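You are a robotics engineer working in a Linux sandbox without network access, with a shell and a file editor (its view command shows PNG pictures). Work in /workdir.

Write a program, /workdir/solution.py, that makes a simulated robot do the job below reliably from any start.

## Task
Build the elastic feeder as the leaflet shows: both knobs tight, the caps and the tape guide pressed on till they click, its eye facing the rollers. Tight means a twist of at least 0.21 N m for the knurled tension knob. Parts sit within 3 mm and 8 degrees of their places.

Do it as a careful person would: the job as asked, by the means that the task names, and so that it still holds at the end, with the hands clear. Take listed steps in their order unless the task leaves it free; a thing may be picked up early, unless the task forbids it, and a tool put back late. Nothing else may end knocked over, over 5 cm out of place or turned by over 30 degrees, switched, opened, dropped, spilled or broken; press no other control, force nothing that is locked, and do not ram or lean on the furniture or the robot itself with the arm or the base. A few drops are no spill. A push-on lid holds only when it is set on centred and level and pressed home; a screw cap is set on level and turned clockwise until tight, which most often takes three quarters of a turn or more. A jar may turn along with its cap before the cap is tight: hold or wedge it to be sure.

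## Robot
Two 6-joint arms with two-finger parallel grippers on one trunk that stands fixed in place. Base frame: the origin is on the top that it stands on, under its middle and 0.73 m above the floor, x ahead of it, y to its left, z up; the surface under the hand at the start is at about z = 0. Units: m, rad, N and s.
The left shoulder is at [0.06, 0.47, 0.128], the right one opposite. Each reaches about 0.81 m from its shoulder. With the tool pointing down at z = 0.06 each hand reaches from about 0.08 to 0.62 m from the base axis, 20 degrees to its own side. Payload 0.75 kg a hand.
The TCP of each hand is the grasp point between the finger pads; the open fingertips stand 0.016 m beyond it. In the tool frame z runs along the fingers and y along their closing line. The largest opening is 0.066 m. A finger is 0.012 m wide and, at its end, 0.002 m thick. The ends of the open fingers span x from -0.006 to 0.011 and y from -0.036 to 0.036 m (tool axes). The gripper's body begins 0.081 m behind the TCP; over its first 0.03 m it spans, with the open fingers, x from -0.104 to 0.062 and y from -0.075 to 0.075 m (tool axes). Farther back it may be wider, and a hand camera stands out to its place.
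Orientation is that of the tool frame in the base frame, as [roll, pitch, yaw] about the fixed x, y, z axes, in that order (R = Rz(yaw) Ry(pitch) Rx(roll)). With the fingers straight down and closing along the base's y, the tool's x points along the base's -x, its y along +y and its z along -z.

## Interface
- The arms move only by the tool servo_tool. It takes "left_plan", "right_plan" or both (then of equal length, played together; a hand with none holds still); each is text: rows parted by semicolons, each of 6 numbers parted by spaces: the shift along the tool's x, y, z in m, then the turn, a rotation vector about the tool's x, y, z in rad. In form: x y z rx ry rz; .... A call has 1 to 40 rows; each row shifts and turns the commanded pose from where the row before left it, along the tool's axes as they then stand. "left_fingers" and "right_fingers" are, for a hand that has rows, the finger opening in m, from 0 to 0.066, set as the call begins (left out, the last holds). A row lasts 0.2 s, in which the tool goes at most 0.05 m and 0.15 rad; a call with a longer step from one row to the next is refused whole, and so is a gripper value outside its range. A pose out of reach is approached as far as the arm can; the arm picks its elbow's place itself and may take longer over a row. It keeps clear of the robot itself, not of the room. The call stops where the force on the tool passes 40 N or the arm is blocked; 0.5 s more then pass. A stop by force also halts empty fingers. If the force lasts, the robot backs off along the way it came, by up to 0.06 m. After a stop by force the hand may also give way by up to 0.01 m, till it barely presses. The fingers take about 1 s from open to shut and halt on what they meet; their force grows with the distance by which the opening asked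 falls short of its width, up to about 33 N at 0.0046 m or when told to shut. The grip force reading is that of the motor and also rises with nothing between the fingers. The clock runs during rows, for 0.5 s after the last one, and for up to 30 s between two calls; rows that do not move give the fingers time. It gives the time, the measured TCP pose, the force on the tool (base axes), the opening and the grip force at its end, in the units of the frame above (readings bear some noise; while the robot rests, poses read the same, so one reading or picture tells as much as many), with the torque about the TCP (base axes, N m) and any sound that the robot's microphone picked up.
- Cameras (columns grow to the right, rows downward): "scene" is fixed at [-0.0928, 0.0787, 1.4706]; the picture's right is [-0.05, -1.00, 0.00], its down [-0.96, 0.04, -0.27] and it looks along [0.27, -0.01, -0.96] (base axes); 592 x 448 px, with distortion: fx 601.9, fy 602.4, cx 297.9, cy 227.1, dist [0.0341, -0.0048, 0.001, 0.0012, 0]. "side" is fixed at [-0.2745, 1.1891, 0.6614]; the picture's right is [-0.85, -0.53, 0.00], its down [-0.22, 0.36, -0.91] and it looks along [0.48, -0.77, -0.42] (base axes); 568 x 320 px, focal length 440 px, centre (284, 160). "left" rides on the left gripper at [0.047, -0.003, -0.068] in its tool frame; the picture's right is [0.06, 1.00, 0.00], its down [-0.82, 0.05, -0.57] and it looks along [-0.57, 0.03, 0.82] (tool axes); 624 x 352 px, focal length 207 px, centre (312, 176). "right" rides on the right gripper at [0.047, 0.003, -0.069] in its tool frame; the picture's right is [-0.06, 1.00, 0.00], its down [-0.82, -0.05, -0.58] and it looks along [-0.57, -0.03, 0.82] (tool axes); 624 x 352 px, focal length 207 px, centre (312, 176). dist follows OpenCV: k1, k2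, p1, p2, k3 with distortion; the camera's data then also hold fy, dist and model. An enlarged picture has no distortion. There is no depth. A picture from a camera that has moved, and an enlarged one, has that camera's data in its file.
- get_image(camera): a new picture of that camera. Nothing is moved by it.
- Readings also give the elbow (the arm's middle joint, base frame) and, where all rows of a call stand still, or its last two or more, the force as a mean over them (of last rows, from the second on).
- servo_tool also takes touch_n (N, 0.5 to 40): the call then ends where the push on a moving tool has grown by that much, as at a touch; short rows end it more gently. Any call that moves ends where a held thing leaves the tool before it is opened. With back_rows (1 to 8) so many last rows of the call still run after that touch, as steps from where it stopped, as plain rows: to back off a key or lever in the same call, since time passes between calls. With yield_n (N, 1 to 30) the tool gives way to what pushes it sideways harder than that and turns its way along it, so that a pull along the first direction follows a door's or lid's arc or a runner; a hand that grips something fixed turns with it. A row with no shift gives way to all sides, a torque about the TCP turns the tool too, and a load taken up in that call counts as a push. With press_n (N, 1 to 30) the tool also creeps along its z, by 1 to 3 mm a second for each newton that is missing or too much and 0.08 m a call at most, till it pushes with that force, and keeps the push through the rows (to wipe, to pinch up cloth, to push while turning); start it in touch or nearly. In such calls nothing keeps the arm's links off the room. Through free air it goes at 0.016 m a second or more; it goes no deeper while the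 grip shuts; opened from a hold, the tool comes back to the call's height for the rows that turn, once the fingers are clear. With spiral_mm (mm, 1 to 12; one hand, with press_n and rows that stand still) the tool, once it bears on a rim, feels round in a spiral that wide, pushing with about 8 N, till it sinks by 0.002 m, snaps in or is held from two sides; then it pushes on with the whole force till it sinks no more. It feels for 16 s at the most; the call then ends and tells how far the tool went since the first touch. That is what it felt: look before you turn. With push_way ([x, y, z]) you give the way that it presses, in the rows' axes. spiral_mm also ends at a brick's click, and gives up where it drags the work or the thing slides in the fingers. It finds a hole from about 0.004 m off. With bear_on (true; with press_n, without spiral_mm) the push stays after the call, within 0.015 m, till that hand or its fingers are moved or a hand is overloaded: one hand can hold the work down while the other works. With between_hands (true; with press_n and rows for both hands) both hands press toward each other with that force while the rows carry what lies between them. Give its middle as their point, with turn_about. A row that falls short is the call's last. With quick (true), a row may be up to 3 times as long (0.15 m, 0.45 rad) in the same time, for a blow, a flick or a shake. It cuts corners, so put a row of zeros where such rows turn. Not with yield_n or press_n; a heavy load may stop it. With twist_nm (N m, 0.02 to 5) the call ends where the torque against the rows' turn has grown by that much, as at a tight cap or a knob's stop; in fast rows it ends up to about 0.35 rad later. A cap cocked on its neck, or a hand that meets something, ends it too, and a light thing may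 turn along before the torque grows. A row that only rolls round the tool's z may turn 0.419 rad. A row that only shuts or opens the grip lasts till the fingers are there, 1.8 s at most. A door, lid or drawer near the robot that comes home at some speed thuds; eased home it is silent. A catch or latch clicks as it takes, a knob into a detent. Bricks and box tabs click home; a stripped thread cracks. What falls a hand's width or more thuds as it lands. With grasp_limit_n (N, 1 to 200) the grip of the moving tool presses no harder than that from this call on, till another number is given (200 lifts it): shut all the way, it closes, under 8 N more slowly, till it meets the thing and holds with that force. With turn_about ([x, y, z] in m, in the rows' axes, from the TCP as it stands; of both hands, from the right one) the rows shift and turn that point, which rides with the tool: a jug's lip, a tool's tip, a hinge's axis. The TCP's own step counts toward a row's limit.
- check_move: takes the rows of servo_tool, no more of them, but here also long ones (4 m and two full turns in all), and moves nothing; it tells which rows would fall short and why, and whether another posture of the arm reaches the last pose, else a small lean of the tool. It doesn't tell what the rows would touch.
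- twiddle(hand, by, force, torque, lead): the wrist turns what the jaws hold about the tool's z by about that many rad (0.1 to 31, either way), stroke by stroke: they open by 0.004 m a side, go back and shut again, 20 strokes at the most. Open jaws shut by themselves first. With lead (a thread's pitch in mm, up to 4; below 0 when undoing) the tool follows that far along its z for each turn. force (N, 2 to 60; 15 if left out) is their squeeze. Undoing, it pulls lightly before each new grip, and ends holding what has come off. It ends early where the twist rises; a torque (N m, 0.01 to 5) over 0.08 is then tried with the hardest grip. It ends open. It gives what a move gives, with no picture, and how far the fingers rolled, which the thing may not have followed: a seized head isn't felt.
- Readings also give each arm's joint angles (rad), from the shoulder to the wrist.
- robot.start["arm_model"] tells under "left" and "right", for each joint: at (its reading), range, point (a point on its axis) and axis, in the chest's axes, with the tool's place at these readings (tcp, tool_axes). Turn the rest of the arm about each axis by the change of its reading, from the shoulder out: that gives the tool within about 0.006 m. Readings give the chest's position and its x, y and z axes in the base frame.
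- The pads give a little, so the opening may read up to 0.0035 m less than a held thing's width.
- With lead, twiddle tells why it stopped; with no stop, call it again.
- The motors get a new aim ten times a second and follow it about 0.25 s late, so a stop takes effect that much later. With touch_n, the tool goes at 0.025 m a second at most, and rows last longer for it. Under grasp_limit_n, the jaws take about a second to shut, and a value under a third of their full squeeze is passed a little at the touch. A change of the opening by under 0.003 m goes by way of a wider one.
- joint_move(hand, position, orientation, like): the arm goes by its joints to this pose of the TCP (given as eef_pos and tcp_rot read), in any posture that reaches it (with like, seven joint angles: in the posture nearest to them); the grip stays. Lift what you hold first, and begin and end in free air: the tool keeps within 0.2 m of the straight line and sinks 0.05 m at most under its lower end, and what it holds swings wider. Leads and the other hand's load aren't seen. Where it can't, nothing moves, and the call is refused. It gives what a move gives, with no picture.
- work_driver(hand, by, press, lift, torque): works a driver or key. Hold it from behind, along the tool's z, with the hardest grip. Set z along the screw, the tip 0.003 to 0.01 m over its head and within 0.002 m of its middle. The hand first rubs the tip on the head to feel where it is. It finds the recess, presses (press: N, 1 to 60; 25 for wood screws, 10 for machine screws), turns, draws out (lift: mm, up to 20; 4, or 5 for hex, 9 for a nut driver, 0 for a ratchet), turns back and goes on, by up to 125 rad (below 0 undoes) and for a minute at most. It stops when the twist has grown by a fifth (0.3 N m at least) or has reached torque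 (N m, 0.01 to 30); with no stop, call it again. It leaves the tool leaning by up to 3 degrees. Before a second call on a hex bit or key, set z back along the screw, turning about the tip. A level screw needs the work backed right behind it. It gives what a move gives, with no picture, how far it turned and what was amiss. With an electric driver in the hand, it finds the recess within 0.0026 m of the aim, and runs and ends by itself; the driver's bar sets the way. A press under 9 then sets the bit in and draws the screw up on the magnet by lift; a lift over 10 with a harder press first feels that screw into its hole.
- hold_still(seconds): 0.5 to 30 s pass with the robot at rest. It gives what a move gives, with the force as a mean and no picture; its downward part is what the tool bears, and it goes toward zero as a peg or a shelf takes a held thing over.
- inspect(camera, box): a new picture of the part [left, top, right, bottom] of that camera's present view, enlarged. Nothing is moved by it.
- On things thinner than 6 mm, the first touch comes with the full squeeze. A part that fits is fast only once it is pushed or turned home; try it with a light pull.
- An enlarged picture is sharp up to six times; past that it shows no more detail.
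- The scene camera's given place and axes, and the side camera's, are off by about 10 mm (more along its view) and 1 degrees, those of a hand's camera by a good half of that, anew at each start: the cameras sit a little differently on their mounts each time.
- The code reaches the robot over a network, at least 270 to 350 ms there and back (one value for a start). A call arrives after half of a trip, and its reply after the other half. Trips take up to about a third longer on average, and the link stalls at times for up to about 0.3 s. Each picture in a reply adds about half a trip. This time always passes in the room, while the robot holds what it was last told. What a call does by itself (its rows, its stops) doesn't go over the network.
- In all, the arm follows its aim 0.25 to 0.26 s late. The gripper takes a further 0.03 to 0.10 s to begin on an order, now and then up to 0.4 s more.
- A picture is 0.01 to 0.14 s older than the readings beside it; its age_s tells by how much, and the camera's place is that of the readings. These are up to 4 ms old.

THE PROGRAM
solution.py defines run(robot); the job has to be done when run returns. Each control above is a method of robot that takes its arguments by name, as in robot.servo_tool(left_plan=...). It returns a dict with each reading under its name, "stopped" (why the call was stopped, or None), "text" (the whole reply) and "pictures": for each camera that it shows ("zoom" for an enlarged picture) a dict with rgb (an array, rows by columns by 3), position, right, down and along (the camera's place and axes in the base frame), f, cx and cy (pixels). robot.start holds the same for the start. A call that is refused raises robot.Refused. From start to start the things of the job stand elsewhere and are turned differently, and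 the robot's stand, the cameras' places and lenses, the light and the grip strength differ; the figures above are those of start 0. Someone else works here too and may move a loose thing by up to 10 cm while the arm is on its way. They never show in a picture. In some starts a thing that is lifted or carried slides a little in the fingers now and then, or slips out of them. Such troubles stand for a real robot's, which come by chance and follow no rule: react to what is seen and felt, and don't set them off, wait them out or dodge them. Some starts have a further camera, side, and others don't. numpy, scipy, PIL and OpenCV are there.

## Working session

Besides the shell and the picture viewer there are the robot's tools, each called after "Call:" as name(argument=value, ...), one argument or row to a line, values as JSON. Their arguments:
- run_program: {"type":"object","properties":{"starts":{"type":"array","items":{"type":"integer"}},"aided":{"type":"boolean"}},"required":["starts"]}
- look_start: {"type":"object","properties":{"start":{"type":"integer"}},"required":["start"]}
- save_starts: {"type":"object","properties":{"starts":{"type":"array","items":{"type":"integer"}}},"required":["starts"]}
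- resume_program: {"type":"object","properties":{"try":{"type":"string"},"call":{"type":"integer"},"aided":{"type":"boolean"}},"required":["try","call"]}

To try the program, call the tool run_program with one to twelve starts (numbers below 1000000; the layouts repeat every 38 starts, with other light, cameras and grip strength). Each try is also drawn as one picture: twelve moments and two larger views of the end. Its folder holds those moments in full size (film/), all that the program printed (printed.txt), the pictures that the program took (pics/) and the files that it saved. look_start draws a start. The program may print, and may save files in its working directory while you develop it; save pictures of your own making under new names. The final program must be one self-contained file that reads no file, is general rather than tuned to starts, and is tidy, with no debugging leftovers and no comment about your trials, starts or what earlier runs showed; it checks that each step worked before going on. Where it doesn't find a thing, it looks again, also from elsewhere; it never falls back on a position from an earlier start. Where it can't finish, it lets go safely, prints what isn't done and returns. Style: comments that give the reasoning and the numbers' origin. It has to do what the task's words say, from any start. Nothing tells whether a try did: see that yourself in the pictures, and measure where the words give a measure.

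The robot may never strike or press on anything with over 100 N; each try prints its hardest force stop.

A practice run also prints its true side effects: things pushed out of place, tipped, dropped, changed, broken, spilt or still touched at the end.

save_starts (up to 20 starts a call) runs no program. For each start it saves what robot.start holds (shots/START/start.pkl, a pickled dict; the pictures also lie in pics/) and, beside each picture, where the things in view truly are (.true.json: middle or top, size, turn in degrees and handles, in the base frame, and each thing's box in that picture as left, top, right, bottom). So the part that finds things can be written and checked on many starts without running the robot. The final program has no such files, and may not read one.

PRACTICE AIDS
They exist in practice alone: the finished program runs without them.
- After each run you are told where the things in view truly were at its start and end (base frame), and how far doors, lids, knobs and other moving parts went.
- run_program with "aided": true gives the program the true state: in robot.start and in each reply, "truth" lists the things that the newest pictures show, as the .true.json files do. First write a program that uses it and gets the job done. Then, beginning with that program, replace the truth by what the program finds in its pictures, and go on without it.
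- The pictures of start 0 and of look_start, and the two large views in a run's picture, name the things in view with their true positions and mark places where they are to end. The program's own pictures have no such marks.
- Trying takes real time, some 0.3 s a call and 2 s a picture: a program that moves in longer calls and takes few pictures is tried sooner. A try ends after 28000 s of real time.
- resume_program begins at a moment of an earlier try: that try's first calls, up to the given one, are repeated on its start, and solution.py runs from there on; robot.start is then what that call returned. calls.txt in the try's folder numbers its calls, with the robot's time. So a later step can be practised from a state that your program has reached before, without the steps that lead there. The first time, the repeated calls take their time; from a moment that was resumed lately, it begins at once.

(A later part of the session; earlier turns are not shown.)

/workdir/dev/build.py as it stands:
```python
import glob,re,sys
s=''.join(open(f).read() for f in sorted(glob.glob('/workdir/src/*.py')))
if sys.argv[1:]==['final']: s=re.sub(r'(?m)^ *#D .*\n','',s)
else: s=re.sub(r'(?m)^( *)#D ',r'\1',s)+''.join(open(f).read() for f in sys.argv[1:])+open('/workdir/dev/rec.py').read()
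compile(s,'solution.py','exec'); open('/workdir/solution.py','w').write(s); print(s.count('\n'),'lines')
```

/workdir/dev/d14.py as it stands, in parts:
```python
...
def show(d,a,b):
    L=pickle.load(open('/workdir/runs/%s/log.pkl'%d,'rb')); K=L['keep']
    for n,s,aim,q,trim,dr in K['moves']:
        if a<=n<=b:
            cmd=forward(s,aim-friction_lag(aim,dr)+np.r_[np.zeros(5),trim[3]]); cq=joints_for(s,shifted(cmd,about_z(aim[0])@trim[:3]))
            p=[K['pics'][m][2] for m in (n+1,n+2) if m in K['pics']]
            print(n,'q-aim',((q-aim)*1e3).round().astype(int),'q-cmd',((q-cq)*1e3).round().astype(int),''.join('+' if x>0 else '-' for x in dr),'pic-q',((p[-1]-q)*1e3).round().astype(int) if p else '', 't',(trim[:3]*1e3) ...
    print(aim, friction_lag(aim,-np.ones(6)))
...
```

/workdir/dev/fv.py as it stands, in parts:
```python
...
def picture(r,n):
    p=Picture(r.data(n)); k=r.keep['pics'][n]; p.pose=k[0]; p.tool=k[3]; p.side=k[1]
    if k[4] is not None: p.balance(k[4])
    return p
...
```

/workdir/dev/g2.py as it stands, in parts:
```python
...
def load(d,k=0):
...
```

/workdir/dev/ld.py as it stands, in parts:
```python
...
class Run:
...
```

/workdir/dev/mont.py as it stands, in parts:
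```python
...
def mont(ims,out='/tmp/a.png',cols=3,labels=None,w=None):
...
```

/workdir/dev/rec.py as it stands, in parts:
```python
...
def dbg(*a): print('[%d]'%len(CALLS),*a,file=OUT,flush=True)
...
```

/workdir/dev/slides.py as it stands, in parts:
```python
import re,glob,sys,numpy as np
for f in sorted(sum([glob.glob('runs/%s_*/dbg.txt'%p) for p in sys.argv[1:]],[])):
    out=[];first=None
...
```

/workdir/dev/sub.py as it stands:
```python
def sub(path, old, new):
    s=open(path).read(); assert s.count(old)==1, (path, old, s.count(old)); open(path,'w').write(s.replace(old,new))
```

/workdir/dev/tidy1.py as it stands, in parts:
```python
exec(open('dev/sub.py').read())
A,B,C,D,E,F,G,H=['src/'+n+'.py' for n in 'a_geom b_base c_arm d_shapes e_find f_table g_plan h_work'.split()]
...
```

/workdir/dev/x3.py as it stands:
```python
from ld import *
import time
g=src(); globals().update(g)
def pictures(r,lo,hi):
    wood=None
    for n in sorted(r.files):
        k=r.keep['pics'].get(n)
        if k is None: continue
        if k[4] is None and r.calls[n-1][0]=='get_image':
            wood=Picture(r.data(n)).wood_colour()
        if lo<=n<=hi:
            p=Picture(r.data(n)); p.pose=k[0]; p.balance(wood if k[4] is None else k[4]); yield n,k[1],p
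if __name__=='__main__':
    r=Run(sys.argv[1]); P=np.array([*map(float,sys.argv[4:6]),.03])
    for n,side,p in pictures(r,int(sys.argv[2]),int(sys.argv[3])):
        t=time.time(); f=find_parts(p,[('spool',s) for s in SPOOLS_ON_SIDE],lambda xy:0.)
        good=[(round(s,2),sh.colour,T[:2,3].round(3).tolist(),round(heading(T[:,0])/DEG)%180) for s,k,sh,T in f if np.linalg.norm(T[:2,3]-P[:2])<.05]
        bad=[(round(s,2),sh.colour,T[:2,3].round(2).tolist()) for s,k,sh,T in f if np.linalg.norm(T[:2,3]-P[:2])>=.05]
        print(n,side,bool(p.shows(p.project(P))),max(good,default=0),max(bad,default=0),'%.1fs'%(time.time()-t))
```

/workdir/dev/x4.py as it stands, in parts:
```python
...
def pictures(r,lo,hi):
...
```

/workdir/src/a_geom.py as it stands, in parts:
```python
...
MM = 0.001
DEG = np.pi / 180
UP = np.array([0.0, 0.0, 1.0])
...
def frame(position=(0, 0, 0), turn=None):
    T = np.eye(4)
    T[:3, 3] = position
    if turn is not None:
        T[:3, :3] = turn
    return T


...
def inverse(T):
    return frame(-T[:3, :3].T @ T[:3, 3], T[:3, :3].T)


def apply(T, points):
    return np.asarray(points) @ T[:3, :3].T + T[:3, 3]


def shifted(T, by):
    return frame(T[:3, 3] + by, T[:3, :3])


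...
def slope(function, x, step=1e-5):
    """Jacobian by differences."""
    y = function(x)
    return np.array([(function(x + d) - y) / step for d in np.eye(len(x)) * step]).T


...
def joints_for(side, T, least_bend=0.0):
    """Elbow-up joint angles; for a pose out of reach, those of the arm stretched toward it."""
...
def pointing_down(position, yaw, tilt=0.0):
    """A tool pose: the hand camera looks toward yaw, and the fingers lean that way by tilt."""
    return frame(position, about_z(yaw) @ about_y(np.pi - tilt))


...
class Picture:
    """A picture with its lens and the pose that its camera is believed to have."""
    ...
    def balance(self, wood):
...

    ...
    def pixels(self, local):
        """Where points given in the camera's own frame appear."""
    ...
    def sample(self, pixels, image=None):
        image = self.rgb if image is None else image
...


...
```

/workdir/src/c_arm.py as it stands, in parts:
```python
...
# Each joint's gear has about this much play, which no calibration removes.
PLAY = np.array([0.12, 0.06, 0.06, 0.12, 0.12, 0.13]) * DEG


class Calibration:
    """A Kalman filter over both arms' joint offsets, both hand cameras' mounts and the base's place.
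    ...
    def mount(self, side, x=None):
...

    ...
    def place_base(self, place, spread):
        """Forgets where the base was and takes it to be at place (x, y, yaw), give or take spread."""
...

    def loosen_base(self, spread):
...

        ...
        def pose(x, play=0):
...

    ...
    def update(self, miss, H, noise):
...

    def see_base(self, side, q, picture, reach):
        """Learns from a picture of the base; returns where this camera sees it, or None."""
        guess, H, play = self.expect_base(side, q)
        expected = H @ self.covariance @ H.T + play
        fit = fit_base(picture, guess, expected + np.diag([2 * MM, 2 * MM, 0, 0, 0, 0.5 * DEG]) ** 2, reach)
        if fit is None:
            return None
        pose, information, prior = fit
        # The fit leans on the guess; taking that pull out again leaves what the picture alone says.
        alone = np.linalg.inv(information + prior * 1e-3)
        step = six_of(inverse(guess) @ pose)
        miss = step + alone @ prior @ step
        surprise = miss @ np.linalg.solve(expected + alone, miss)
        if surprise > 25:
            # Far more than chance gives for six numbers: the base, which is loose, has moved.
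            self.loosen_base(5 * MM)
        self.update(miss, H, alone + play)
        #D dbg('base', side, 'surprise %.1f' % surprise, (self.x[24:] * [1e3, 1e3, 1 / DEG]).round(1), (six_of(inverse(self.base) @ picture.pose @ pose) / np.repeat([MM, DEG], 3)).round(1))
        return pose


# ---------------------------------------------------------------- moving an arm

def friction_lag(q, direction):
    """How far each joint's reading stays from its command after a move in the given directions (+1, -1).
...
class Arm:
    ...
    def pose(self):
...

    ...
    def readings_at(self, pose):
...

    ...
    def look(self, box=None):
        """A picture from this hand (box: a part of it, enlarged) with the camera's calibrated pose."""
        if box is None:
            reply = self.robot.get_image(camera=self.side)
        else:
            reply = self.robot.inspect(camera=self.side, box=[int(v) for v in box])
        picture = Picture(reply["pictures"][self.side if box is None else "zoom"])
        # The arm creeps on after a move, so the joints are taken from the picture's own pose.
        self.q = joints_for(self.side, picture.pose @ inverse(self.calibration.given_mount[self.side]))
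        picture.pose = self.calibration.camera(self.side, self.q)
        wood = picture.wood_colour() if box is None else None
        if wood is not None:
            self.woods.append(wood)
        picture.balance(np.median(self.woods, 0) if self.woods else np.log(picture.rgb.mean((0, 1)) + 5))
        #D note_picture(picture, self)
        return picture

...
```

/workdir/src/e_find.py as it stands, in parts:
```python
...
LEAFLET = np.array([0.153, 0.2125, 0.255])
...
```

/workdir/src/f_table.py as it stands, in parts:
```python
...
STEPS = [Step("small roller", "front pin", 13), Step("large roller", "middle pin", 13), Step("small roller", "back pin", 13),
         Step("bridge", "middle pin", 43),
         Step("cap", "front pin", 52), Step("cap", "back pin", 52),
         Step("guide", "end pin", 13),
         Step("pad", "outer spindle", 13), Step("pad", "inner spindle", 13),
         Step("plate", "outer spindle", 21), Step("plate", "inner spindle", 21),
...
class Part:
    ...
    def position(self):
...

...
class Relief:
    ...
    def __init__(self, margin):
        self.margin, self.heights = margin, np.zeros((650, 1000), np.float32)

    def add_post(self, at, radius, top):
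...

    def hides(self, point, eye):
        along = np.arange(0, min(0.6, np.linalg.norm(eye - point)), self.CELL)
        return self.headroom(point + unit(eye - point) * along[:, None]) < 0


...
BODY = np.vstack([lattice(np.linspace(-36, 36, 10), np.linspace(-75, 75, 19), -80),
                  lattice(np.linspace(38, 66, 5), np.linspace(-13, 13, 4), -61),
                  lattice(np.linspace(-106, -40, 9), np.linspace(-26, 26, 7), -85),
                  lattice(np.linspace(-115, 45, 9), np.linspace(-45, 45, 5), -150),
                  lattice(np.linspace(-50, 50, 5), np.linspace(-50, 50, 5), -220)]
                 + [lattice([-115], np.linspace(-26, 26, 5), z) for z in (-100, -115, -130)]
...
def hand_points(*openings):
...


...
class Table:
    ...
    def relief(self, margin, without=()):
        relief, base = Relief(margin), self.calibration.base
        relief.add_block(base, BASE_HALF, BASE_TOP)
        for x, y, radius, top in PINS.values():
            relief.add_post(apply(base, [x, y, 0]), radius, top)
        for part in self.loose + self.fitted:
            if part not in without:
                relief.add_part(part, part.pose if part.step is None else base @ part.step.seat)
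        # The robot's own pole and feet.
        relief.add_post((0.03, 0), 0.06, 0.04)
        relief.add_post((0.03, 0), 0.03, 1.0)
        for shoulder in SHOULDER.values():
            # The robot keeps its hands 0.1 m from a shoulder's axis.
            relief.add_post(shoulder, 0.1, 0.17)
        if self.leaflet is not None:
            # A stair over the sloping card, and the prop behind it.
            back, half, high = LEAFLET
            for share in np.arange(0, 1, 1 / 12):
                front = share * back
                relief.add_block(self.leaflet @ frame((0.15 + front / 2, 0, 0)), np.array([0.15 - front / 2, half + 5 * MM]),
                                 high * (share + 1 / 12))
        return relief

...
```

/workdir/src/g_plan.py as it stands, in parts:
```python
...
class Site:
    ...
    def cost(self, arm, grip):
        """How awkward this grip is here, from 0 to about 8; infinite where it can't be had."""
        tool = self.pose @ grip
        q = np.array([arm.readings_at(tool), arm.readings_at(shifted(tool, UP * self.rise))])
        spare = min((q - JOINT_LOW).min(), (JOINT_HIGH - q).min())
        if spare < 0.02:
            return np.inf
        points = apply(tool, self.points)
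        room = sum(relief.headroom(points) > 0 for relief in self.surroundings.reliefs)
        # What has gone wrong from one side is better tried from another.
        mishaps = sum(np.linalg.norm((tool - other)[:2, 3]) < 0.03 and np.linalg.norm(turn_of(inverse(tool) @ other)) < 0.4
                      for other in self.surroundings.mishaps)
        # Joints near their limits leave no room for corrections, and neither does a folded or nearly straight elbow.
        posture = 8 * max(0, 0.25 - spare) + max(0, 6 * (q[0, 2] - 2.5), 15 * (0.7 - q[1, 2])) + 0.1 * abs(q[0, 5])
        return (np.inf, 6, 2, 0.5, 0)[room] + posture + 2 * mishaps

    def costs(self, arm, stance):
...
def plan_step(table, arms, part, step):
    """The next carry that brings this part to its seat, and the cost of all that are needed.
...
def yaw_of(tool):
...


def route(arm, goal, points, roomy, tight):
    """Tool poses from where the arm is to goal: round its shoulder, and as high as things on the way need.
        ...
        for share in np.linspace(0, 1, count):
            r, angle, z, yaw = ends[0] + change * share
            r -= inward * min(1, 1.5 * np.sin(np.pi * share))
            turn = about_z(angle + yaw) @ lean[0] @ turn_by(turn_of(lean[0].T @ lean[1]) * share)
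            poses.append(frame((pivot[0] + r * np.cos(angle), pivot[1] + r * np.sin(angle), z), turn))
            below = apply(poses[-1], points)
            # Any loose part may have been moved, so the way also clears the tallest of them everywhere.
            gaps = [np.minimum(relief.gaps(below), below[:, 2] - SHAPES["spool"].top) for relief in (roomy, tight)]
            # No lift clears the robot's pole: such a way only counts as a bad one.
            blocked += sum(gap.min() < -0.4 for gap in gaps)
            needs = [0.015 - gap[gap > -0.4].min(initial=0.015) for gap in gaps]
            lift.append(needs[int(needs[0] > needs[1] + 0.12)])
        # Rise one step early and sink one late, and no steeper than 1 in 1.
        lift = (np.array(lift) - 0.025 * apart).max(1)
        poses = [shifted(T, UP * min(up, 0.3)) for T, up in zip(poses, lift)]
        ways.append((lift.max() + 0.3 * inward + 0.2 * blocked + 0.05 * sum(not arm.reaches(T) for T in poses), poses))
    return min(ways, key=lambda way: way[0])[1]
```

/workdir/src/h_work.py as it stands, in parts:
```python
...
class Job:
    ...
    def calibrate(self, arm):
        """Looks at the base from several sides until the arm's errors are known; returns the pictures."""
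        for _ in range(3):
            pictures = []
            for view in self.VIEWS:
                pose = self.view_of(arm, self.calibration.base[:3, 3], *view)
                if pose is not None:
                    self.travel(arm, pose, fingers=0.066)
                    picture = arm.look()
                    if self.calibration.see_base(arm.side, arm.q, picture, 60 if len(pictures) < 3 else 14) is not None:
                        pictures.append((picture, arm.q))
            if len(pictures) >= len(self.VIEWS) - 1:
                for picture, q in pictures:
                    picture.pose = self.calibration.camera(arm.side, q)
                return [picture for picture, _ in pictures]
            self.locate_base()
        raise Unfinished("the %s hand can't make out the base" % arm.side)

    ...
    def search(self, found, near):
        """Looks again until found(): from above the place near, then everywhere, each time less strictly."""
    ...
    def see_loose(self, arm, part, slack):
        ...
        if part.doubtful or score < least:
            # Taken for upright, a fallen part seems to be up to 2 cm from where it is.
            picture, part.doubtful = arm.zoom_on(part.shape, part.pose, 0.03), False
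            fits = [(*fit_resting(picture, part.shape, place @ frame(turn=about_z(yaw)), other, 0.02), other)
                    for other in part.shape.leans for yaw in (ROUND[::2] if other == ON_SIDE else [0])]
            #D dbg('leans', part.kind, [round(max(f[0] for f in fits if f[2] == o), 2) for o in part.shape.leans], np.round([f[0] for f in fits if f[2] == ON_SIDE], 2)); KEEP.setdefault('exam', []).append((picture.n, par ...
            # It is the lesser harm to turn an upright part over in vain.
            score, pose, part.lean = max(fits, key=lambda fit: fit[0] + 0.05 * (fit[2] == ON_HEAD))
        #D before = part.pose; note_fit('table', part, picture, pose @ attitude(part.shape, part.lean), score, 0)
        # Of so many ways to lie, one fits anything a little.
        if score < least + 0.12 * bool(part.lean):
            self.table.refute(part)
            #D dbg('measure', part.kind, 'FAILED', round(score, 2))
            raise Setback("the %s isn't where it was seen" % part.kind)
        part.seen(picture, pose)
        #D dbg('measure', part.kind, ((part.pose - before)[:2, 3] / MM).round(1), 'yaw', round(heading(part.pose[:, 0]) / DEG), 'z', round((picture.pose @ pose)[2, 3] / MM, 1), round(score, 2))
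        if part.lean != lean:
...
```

```bash
cd /workdir/dev; cat > x9.py <<'E'
from x3 import *
from multiprocessing import Pool
def one(d):
    try: r=Run(d)
    except Exception: return []
    if not r.keep.get('steps'): return []
    out=[]
    for side in ('left','right'):
        ns=[n for n in sorted(r.files) if n<60 and r.calls[n-1][0]=='get_image' and n in r.keep['pics'] and r.keep['pics'][n][1]==side][:5]
        ds=[r.data(n) for n in ns]
        w=[c[2][side+'_grip_width'] for c in r.calls[ns[0]:ns[-1]] if isinstance(c[2],dict) and side+'_grip_width' in c[2]]
        ms=[]
        for st in (r.keep['steps'][0],r.keep['steps'][-1]):
            cal=Calibration(); cal.x=st[2]; cal.given_mount=st[4]; ms.append((cal.mount(side),st[2].copy(),st[3],st[4]))
        data=dict(ds[0]); data['rgb']=np.max([q['rgb'] for q in ds],0)
        out.append((os.path.basename(d),side,data,np.mean(w),ms))
    return out
ds=[d for p in ('024','027','028','032','033','037','038') for d in sorted(glob.glob('/workdir/runs/%s_start*'%p)) if os.path.exists(d+'/log.pkl')]
with Pool(4) as P: R=sum(P.map(one,ds),[])
pickle.dump(R,open('/tmp/fing.pkl','wb')); print(len(R))
sel=[x for x in R if x[0] in ('038_start319','038_start315','038_start326','037_start305')]
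mont([cv2.resize(x[2]['rgb'][90:230,190:440],None,fx=2.5,fy=2.5,interpolation=cv2.INTER_CUBIC) for x in sel][2:],cols=3,labels=[x[0]+x[1] for x in sel][2:])
E
python x9.py
```

```text
multiprocessing.pool.RemoteTraceback: 
"""
Traceback (most recent call last):
  File "/workdir/dev/x9.py", line 11, in one
    w=[c[2][side+'_grip_width'] for c in r.calls[ns[0]:ns[-1]] if isinstance(c[2],dict) and side+'_grip_width' in c[2]]
                                                 ~~^^^
IndexError: list index out of range
"""

The above exception was the direct cause of the following exception:

Traceback (most recent call last):
  File "/workdir/dev/x9.py", line 19, in <module>
    with Pool(4) as P: R=sum(P.map(one,ds),[])
                             ~~~~~^^^^^^^^
IndexError: list index out of range
```

```bash
cd /workdir/dev; ls ../runs/033_start208/pics | wc -l; ls ../runs/028_start22/pics | wc -l;  df -h /workdir | tail -1; sed -i "s/        ds=\[r.data(n) for n in ns\]/        if not ns: return []\n        ds=[r.data(n) for n in ns]/" x9.py; python x9.py
```

```text
0
1
/dev/vda        252G  4.9G   77G   6% /
48ls: cannot access '../runs/033_start208/pics': No such file or directory
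```

View /tmp/a.png

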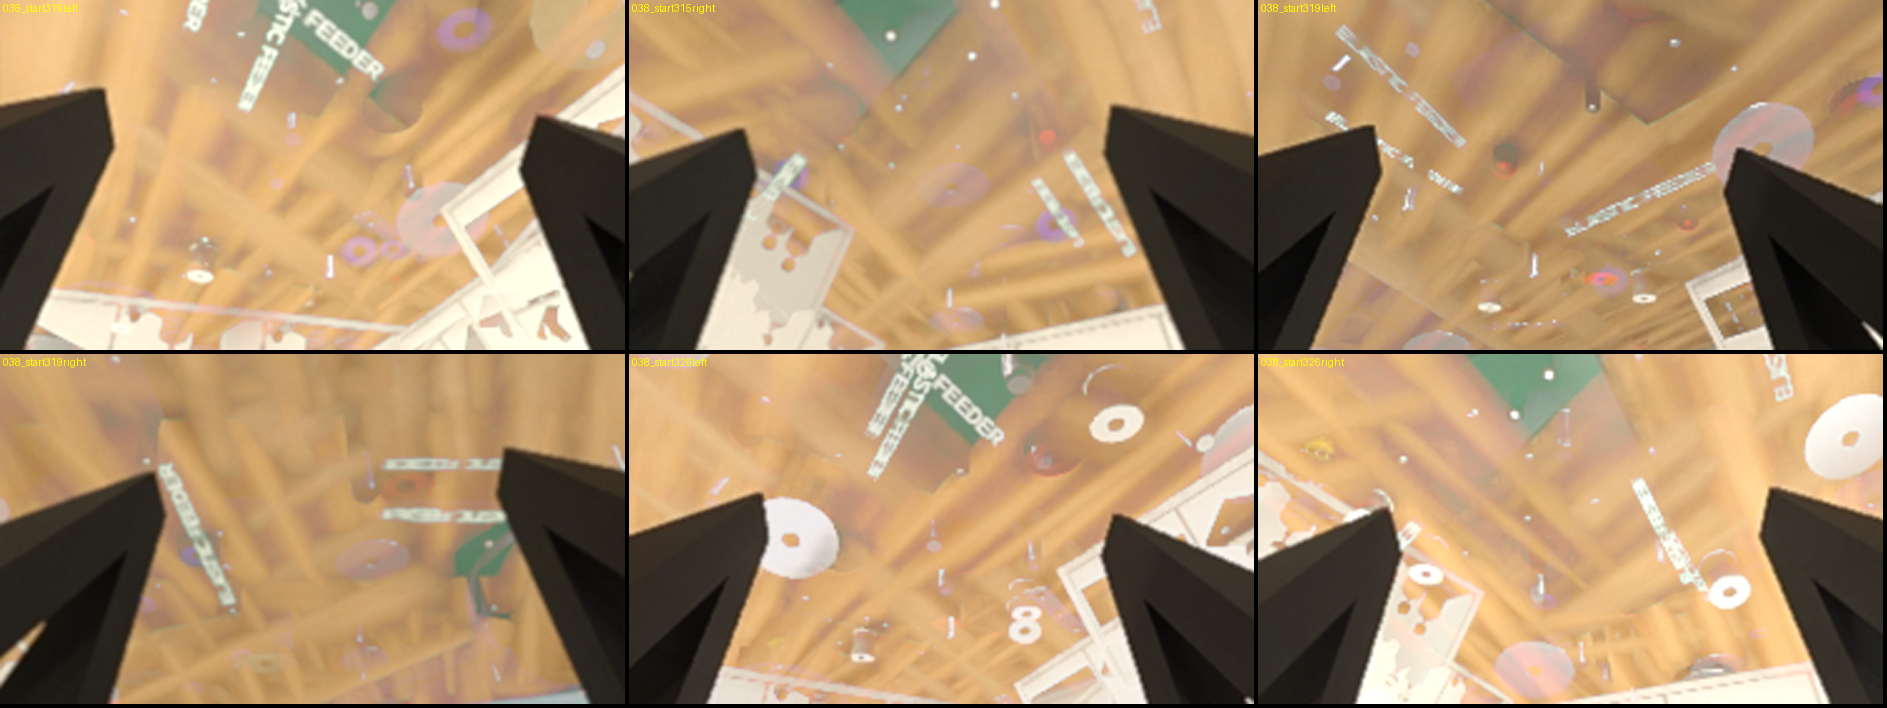

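```bash
cd /workdir/dev; cat > x10.py <<'E'
from x3 import *
from scipy.optimize import least_squares
R=pickle.load(open('/tmp/fing.pkl','rb'))
def corners(p):
    light=p.rgb.max(2)
    out=[]
    v,u=np.mgrid[90:200:.25,160:464:.25]
    L=cv2.remap(light,u.astype(np.float32),v.astype(np.float32),cv2.INTER_LINEAR)
    dark=L<.6*np.median(L)
    for sign in (-1,1):
        m=dark&(sign*(u-312)>0)
        k=np.argmax(np.where(m,-v-.75*sign*u,-1e9)); out.append((u.flat[k],v.flat[k]))
    return np.array(out)
D=[]
for name,side,data,w,ms in R:
    p=Picture(data); D.append((name,side,p,corners(p),w,ms))
def pts(a,w): return np.array([[a[0],s*(w/2+a[1]),a[2]] for s in (-1,1)])
for which in (0,1):
    f=lambda a:np.concatenate([(p.pixels(apply(inverse(ms[which][0]),pts(a,.066)))-c).ravel() for n,s,p,c,w,ms in D])
    a=least_squares(lambda a:np.r_[f(a),a[1]*1e5],[.006,0,.016],loss='soft_l1').x; print(a/MM)
    E=[]
    for n,s,p,c,w,ms in D:
        r=least_squares(lambda t:(p.pixels(apply(inverse(ms[which][0]),pts(a,.066)+t))-c).ravel(),[0,0,0.]); E.append(np.r_[r.x/MM,np.linalg.norm(r.fun)])
        if which==0 or abs(E[-1][2])>2.5: print(n,s,E[-1].round(1),'f',p.focal[0].round(1),'w %.1f'%(w/MM))
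    print(np.std(E,0))
E
python x10.py
```

```text
[ 9.0708  0.0004 14.6567]
037_start303 left [ 2.4 -3.7 14.8 25.9] f 206.7 w 66.2
037_start303 right [ 0.7  9.4 36.5 40.7] f 206.7 w 65.9
037_start304 left [-17.3 -23.7  77.9  35.4] f 206.7 w 66.1
037_start304 right [ -8.4 -20.4  45.5  23.6] f 206.7 w 65.9
037_start305 left [ 1.6  0.6 -2.2  0.8] f 206.7 w 66.1
037_start305 right [-0.4 -0.  -0.7  0.2] f 206.7 w 66.1
037_start306 left [-8.9 -9.9 45.8 24.2] f 206.7 w 66.0
037_start306 right [-22.2  27.7  91.2  28. ] f 206.7 w 66.1
037_start307 left [ 0.2  0.7 -0.8  0.1] f 206.7 w 66.0
037_start307 right [ 0.3  0.4 -0.9  0.7] f 206.7 w 65.8
037_start308 left [ 0.4  0.8 -3.9  1.2] f 206.7 w 65.8
037_start308 right [ 0.5 -0.2 -0.6  0.2] f 206.7 w 66.0
037_start309 left [0.1 0.6 1.8 0.2] f 206.7 w 65.9
037_start309 right [-0.1  0.3  3.8  0.5] f 206.7 w 66.3
037_start310 left [ -2.6 -11.5  35.2  32.5] f 206.7 w 66.2
037_start310 right [-0.1 -1.3 -2.2  0.9] f 206.7 w 65.9
037_start311 left [-0.   0.7 -0.5  0. ] f 206.7 w 66.0
037_start311 right [ 0.2 -0.  -2.5  1.1] f 206.7 w 66.2
037_start312 left [-0.4  0.7 -3.4  0.7] f 206.7 w 66.0
037_start312 right [ 0.4 -0.2 -1.9  0.3] f 206.7 w 65.8
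037_start313 left [ 0.2 -0.5  2.2  0.5] f 206.7 w 66.1
037_start313 right [-130.3   18.6  591.1    8.2] f 206.7 w 66.2
037_start314 left [ 0.5  0.7 -2.1  0.2] f 206.7 w 66.0
037_start314 right [ 0.6 -0.3  1.2  0.2] f 206.7 w 65.8
038_start315 left [ 0.8 -0.6 -2.3  0.2] f 206.7 w 66.0
038_start315 right [-0.   0.2 -1.8  0.4] f 206.7 w 66.1
038_start316 left [ 0.7 -0.4 -3.2  0.7] f 206.7 w 65.8
038_start316 right [ 0.1 -0.1  0.3  0.3] f 206.7 w 66.2
038_start319 left [1.  0.4 2.3 1.1] f 206.7 w 66.0
038_start319 right [2.9 0.1 6.3 1.3] f 206.7 w 66.1
038_start321 left [-24.8 -18.5  77.3   9.9] f 206.7 w 65.9
038_start321 right [-0.4 -0.6 -0.5  1.2] f 206.7 w 65.8
038_start323 left [ 0.3 -0.3 -1.3  0.2] f 206.7 w 66.1
038_start323 right [-0.4 -0.4  0.4  0. ] f 206.7 w 66.1
038_start324 left [ -2.5 -11.8  36.5  39.6] f 206.7 w 66.1
038_start324 right [ 1.   0.3 -1.3  0.3] f 206.7 w 65.8
038_start325 left [-0.4 -0.1 -1.4  0.4] f 206.7 w 65.9
038_start325 right [ 0.9 -0.2 -3.2  0.1] f 206.7 w 66.0
038_start326 left [ 1.   0.4 -2.7  0.3] f 206.7 w 65.8
038_start326 right [-0.1 -0.1 -1.   0.3] f 206.7 w 66.2
038_start327 left [-5.5 17.9 44.  32.6] f 206.7 w 66.0
038_start327 right [-0.4 -0.3  3.4  0.4] f 206.7 w 65.7
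038_start330 left [-0.3 -0.1 -0.9  0.2] f 206.7 w 66.2
038_start330 right [ 0.7 -0.5 -0.6  0.9] f 206.7 w 66.1
038_start331 left [ 1.2 -0.1  2.3  0.3] f 206.7 w 66.2
038_start331 right [0.7 0.5 3.4 0.2] f 206.7 w 65.8
038_start335 left [-0.1 -0.   0.3  0.9] f 206.7 w 65.9
038_start335 right [ 0.1  0.2 -0.6  0.4] f 206.7 w 66.0
[19.2106  8.1899 86.0979 12.2974]
[ 9.0696  0.0003 15.7528]
037_start303 left [ 2.4 -3.6 14.3 25.9] f 206.7 w 66.2
037_start303 right [ 0.6  9.7 36.4 40.6] f 206.7 w 65.9
037_start304 left [-17.2 -23.5  77.6  35.5] f 206.7 w 66.1
037_start304 right [ -8.4 -20.4  45.5  23.6] f 206.7 w 65.9
037_start306 left [ -8.7 -10.   46.1  24.2] f 206.7 w 66.0
037_start306 right [-22.4  27.6  90.5  28. ] f 206.7 w 66.1
037_start309 right [-0.1 -0.4  4.1  0.2] f 206.7 w 66.3
037_start310 left [ -2.6 -11.5  35.4  32.4] f 206.7 w 66.2
037_start310 right [-0.2 -1.2 -2.7  0.9] f 206.7 w 65.9
037_start312 right [ 0.2  0.1 -2.6  0.3] f 206.7 w 65.8
037_start313 right [-130.1   18.9  588.6    8.2] f 206.7 w 66.2
038_start319 right [2.5 0.1 5.  1.3] f 206.7 w 66.1
038_start321 left [-24.9 -18.4  78.3   9.9] f 206.7 w 65.9
038_start324 left [ -2.1 -12.   39.   39.5] f 206.7 w 66.1
038_start327 left [-5.9 17.8 44.  32.6] f 206.7 w 66.0
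[19.1578  8.1911 85.7516 12.2929]
```

```bash
cd /workdir; cat > /tmp/e2.py <<'E'
exec(open('dev/sub.py').read())
sub('src/c_arm.py','''PLAY = np.array([0.12, 0.06, 0.06, 0.12, 0.12, 0.13]) * DEG
''','''PLAY = np.array([0.12, 0.06, 0.06, 0.12, 0.12, 0.13]) * DEG
# The corners of the open fingertips that are next to the camera, in the tool frame.
FINGER_CORNERS = np.array([[9.3, -33, 15], [9.3, 33, 15]]) * MM
''')
sub('src/c_arm.py','''        self.update(miss, H, alone + play)
''','''        self.update(miss, H, alone + play)
''')
s=open('src/c_arm.py').read()
i=s.index('\n\n# ---------------------------------------------------------------- moving an arm')
s=s[:i]+'''
    def see_fingers(self, side, pictures):
        """Learns from where the open fingertips show. Views of the base leave the mount a few mm off along the fingers."""
        def corners(x):
            return pictures[0].pixels(apply(inverse(self.mount(side, x)), FINGER_CORNERS))

        # Only the fingers are dark in every view. In green they have a quarter of the wood's light, the base over half.
        green = np.max([picture.rgb[..., 1] for picture in pictures], 0)
        guess, seen = corners(self.x), []
        for middle, inward in zip(guess, (0.75, -0.75)):
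            at = middle + np.mgrid[-40:40:0.25, -40:40:0.25].T
            light = pictures[0].sample(at, green)
            dark = light < 0.75 * np.percentile(light, 3) + 0.25 * np.percentile(light, 75)
            seen.append(at[dark][np.argmax(at[dark] @ [inward, -1])])
        miss, H, noise = (seen - guess).ravel(), slope(lambda x: corners(x).ravel(), self.x), np.eye(4) * 0.4 ** 2
        # A miss far beyond chance means that something else was taken for a finger.
        #D dbg('fingers', side, miss.round(1), 'surprise %.1f' % (miss @ np.linalg.solve(H @ self.covariance @ H.T + noise, miss)))
        if miss @ np.linalg.solve(H @ self.covariance @ H.T + noise, miss) < 100:
            self.update(miss, H, noise)
'''+s[i:]
open('src/c_arm.py','w').write(s)
sub('src/h_work.py','''            if len(pictures) >= len(self.VIEWS) - 1:
''','''            if len(pictures) >= len(self.VIEWS) - 1:
                self.calibration.see_fingers(arm.side, [picture for picture, _ in pictures])
''')
E
python /tmp/e2.py; cd dev; cat > x11.py <<'E'
from ld import *
import re
from multiprocessing import Pool
from scipy.optimize import least_squares
LOG=[]
g={'dbg':lambda *a:LOG.append(a),'KEEP':{},'note_picture':lambda *a:0,'note_fit':lambda *a:0}
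exec(''.join(open(f).read() for f in sorted(glob.glob('/workdir/src/[abc]*.py'))).replace('#D ',''),g); globals().update(g)
def one(d):
    r=Run(d); txt=open(d+'/dbg.txt').read()
    looks=[(int(n),s) for n,s in re.findall(r'\[(\d+)\] base (left|right) surprise',txt)]
    st=r.keep['steps'][0]; pics={}
    for n,s in looks:
        p=Picture(r.data(n)); q=joints_for(s,p.pose@inverse(st[4][s])); p.balance(r.keep['pics'][n][4]); pics[n]=p,q
    out=[os.path.basename(d)]
    for use in (0,1):
        cal=Calibration(); cal.given_mount=st[4]; cal.place_base(st[2][24:],.02); got={'left':[],'right':[]}; LOG.clear()
        for n,s in looks:
            p,q=pics[n]; cal.loosen_base(.3*MM*(len(got['right'])>=5))
            cal.see_base(s,q,p,60 if len(got[s])<3 else 14); got[s].append(p)
            if use and len(got[s])==5: cal.see_fingers(s,got[s])
        sur=[float(re.search(r'surprise ([\d.]+)',' '.join(map(str,l))).group(1)) for l in LOG if l[0]=='base' and 'surprise' in ' '.join(map(str,l))]
        fs=[l[3][9:] for l in LOG if l[0]=='fingers']
        z=[]
        for s in got:
            c2=Calibration(); c2.given_mount=st[4]; c2.x=cal.x.copy(); c2.covariance=np.diag(np.r_[np.zeros(6),[1]*3,np.zeros(9),[1]*3,np.zeros(6)])*1e-2
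            c2.see_fingers(s,got[s][:5]); z.append(((cal.mount(s)-c2.mount(s))[:3,3]/MM))
        out.append((np.mean(np.minimum(sur[10:],30)),np.array(z),fs))
    return out
ds=[d for p in ('037','038') for d in sorted(glob.glob('/workdir/runs/%s_start*'%p))]
with Pool(4) as P: R=P.map(one,ds)
for n,a,b in R: print(n,'%.2f'%a[0],a[1][:,2].round(1),'| %.2f'%b[0],b[1][:,2].round(1),b[2])
for k in (1,2): Z=np.vstack([x[k][1] for x in R]); print(np.mean([x[k][0] for x in R]),Z.mean(0),Z.std(0))
E
time python x11.py
```

```text
037_start303 0.83 [-0.9  0.7] | 0.84 [-0.2  0.6] ['2.1', '2.2']
037_start304 0.65 [-0.4 -0. ] | 0.75 [0.2 0.1] ['4.5', '1.6']
037_start305 1.05 [-0.6 -0.3] | 1.02 [-0.4  0. ] ['9.2', '0.3']
037_start306 0.77 [ 0.1 -0.5] | 0.82 [0.1 0.1] ['6.2', '1.0']
037_start307 0.98 [ 1.2 -1.1] | 0.97 [ 0.2 -0.2] ['7.7', '5.4']
037_start308 1.38 [-1.9 -0.7] | 1.34 [-0.2  0. ] ['19.3', '1.8']
037_start309 2.74 [0.7 4.2] | 3.00 [0.3 0.7] ['5.3', '13.2']
037_start310 0.90 [-0.8 -2.1] | 1.07 [-0.1 -0.3] ['7.9', '12.2']
037_start311 0.85 [-0.3 -0.3] | 0.76 [-0.3  0.1] ['1.1', '11.1']
037_start312 1.28 [-0.  -2.1] | 1.25 [ 0.3 -0.4] ['13.0', '7.7']
037_start313 1.17 [1.4 0.8] | 1.24 [0.7 0.2] ['4.1', '5.8']
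037_start314 1.08 [-0.3  1.5] | 1.04 [-0.   0.1] ['5.6', '0.7']
038_start315 1.16 [-1.9 -1.7] | 1.08 [-0.3 -0.3] ['15.7', '6.0']
038_start316 1.58 [-0.4  0.1] | 1.45 [-0.1 -0.1] ['10.4', '1.0']
038_start319 1.12 [-0.1  5.3] | 1.17 [-0.5  1. ] ['5.9', '39.1']
038_start321 0.87 [ 0.  -0.3] | 0.84 [-0.1 -0.3] ['6.8', '4.8']
038_start323 0.75 [0.1 0.9] | 0.75 [0.  0.4] ['3.1', '2.3']
038_start324 1.71 [ 0.6 -0.4] | 1.55 [ 0.3 -0.3] ['3.7', '9.4']
038_start325 1.48 [-0.8 -1.7] | 1.55 [ 0.5 -0.6] ['9.1', '8.5']
038_start326 1.36 [-1.3  0.1] | 1.30 [-0.5  0.1] ['12.1', '1.6']
038_start327 1.47 [0.  1.4] | 1.38 [-0.   0.4] ['1.7', '6.4']
038_start330 0.89 [ 1.4 -0.6] | 1.00 [ 0.6 -0.3] ['4.7', '3.1']
038_start331 1.50 [1.3 1.4] | 1.67 [0.1 0.6] ['3.3', '4.4']
038_start335 0.77 [ 1.3 -2. ] | 0.86 [ 0.7 -0.1] ['1.3', '1.7']
1.1800481698004777 [-0.0719  0.0495  0.0196] [0.5145 0.3963 1.4188]
1.195987840175288 [-0.0085  0.0259  0.0575] [0.199  0.1118 0.3683]
real	1m18.839s
user	2m30.433s
sys	0m3.316s
```

```bash
cd /workdir; cat > /tmp/e3.py <<'E'
exec(open('dev/sub.py').read())
sub('src/c_arm.py','dark = light < 0.75','dark = light <= 0.75')
sub('src/f_table.py','''        self.margin, self.heights = margin, np.zeros((650, 1000), np.float32)
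''','''        self.margin, self.heights, self.far_edge = margin, np.zeros((650, 1000), np.float32), np.inf
''')
sub('src/f_table.py','''    def hides(self, point, eye):''','''    def overhang(self, points):
        """How far these points stand out over the table's far edge; a wall may be 2 cm beyond that."""
        return max(0.0, points[:, 0].max() + self.margin - self.far_edge)

    def hides(self, point, eye):''')
sub('src/f_table.py','''            # A stair over the sloping card, and the prop behind it.
            back, half, high = LEAFLET
''','''            # A stair over the sloping card, and the prop behind it. The table goes on for at least 5 cm behind that.
            back, half, high = LEAFLET
            relief.far_edge = self.leaflet[0, 3] + back + 0.05
''')
sub('src/g_plan.py','''        return (np.inf, 6, 2, 0.5, 0)[room] + posture + 2 * mishaps
''','''        return (np.inf, 6, 2, 0.5, 0)[room] + posture + 2 * mishaps + 100 * self.surroundings.reliefs[-1].overhang(points)
''')
sub('src/g_plan.py','''            # No lift clears the robot's pole: such a way only counts as a bad one.
            blocked += sum(gap.min() < -0.4 for gap in gaps)
''','''            # No lift clears the robot's pole or a wall: such a way only counts as a bad one.
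            blocked += sum(gap.min() < -0.4 for gap in gaps) + 5 * tight.overhang(below)
''')
E
python /tmp/e3.py; cd dev; cat > x12.py <<'E'
from g2 import *
from multiprocessing import Pool
def one(d):
    out=[]
    t,A=load(d,0)
    for p in t.loose:
        if p.position[0]-t.leaflet[0,3]<.06: continue
        step=[s for s in STEPS[1:] if s.kind==p.kind][0]
        cost,c,direct=plan_step(t,A,p,step)
        above=shifted(p.pose@c.grip,UP*.065); a=c.arm
        a.aim=a.readings_at(pointing_down((.25,-.1 if a.side=='right' else .1,.1),0))
        way=route(a,above,hand_points(.05),t.relief(.015),t.relief(.002))
        out.append('%s %s at %.3f cost %.1f tilt %.2f yaw %d far %.3f way %.3f'%(os.path.basename(d),p.kind,p.position[0]-t.leaflet[0,3],cost,np.arccos(-c.grip[2,2]),yaw_of(above)/DEG,apply(above,BODY)[:,0].max()-t.leaflet[0,3],max(apply(T,BODY)[:,0].max() for T in way)-t.leaflet[0,3]))
    return out
ds=[d for p in ('037','038') for d in sorted(glob.glob('/workdir/runs/%s_start*'%p))]
with Pool(4) as P: print('\n'.join(sum(P.map(one,ds),[])))
E
python x12.py
```

```text
037_start303 bridge at 0.064 cost 0.7 tilt 0.00 yaw -65 far 0.153 way 0.153
037_start304 plate at 0.074 cost 0.1 tilt 0.00 yaw -49 far 0.184 way 0.184
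037_start304 spool at 0.107 cost 1.2 tilt 0.26 yaw -250 far 0.182 way 0.182
037_start309 knob at 0.079 cost 7.6 tilt 0.36 yaw 30 far 0.151 way 0.151
037_start310 spool at 0.075 cost 0.6 tilt 0.00 yaw -230 far 0.154 way 0.154
037_start311 guide at 0.062 cost 10.9 tilt 0.48 yaw 4 far 0.118 way 0.118
038_start315 large roller at 0.148 cost 2.9 tilt 0.52 yaw -140 far 0.187 way 0.187
038_start316 spool at 0.090 cost 1.2 tilt 0.26 yaw 90 far 0.165 way 0.165
038_start323 spool at 0.118 cost 2.1 tilt 0.48 yaw -39 far 0.178 way 0.178
038_start327 bridge at 0.061 cost 0.6 tilt 0.00 yaw -63 far 0.154 way 0.154
038_start327 spool at 0.096 cost 2.9 tilt 0.48 yaw -29 far 0.158 way 0.158
038_start330 collar at 0.062 cost 0.5 tilt 0.00 yaw -20 far 0.188 way 0.188
038_start331 plate at 0.100 cost 0.6 tilt 0.12 yaw 59 far 0.187 way 0.187
```

```bash
cd /workdir; python dev/build.py; python dev/undef.py | grep -v attrs; awk 'length>130' src/*.py | grep -v "#D"; cp -r src src_v14
```

```text
2433 lines
undefined set()
unused []
```

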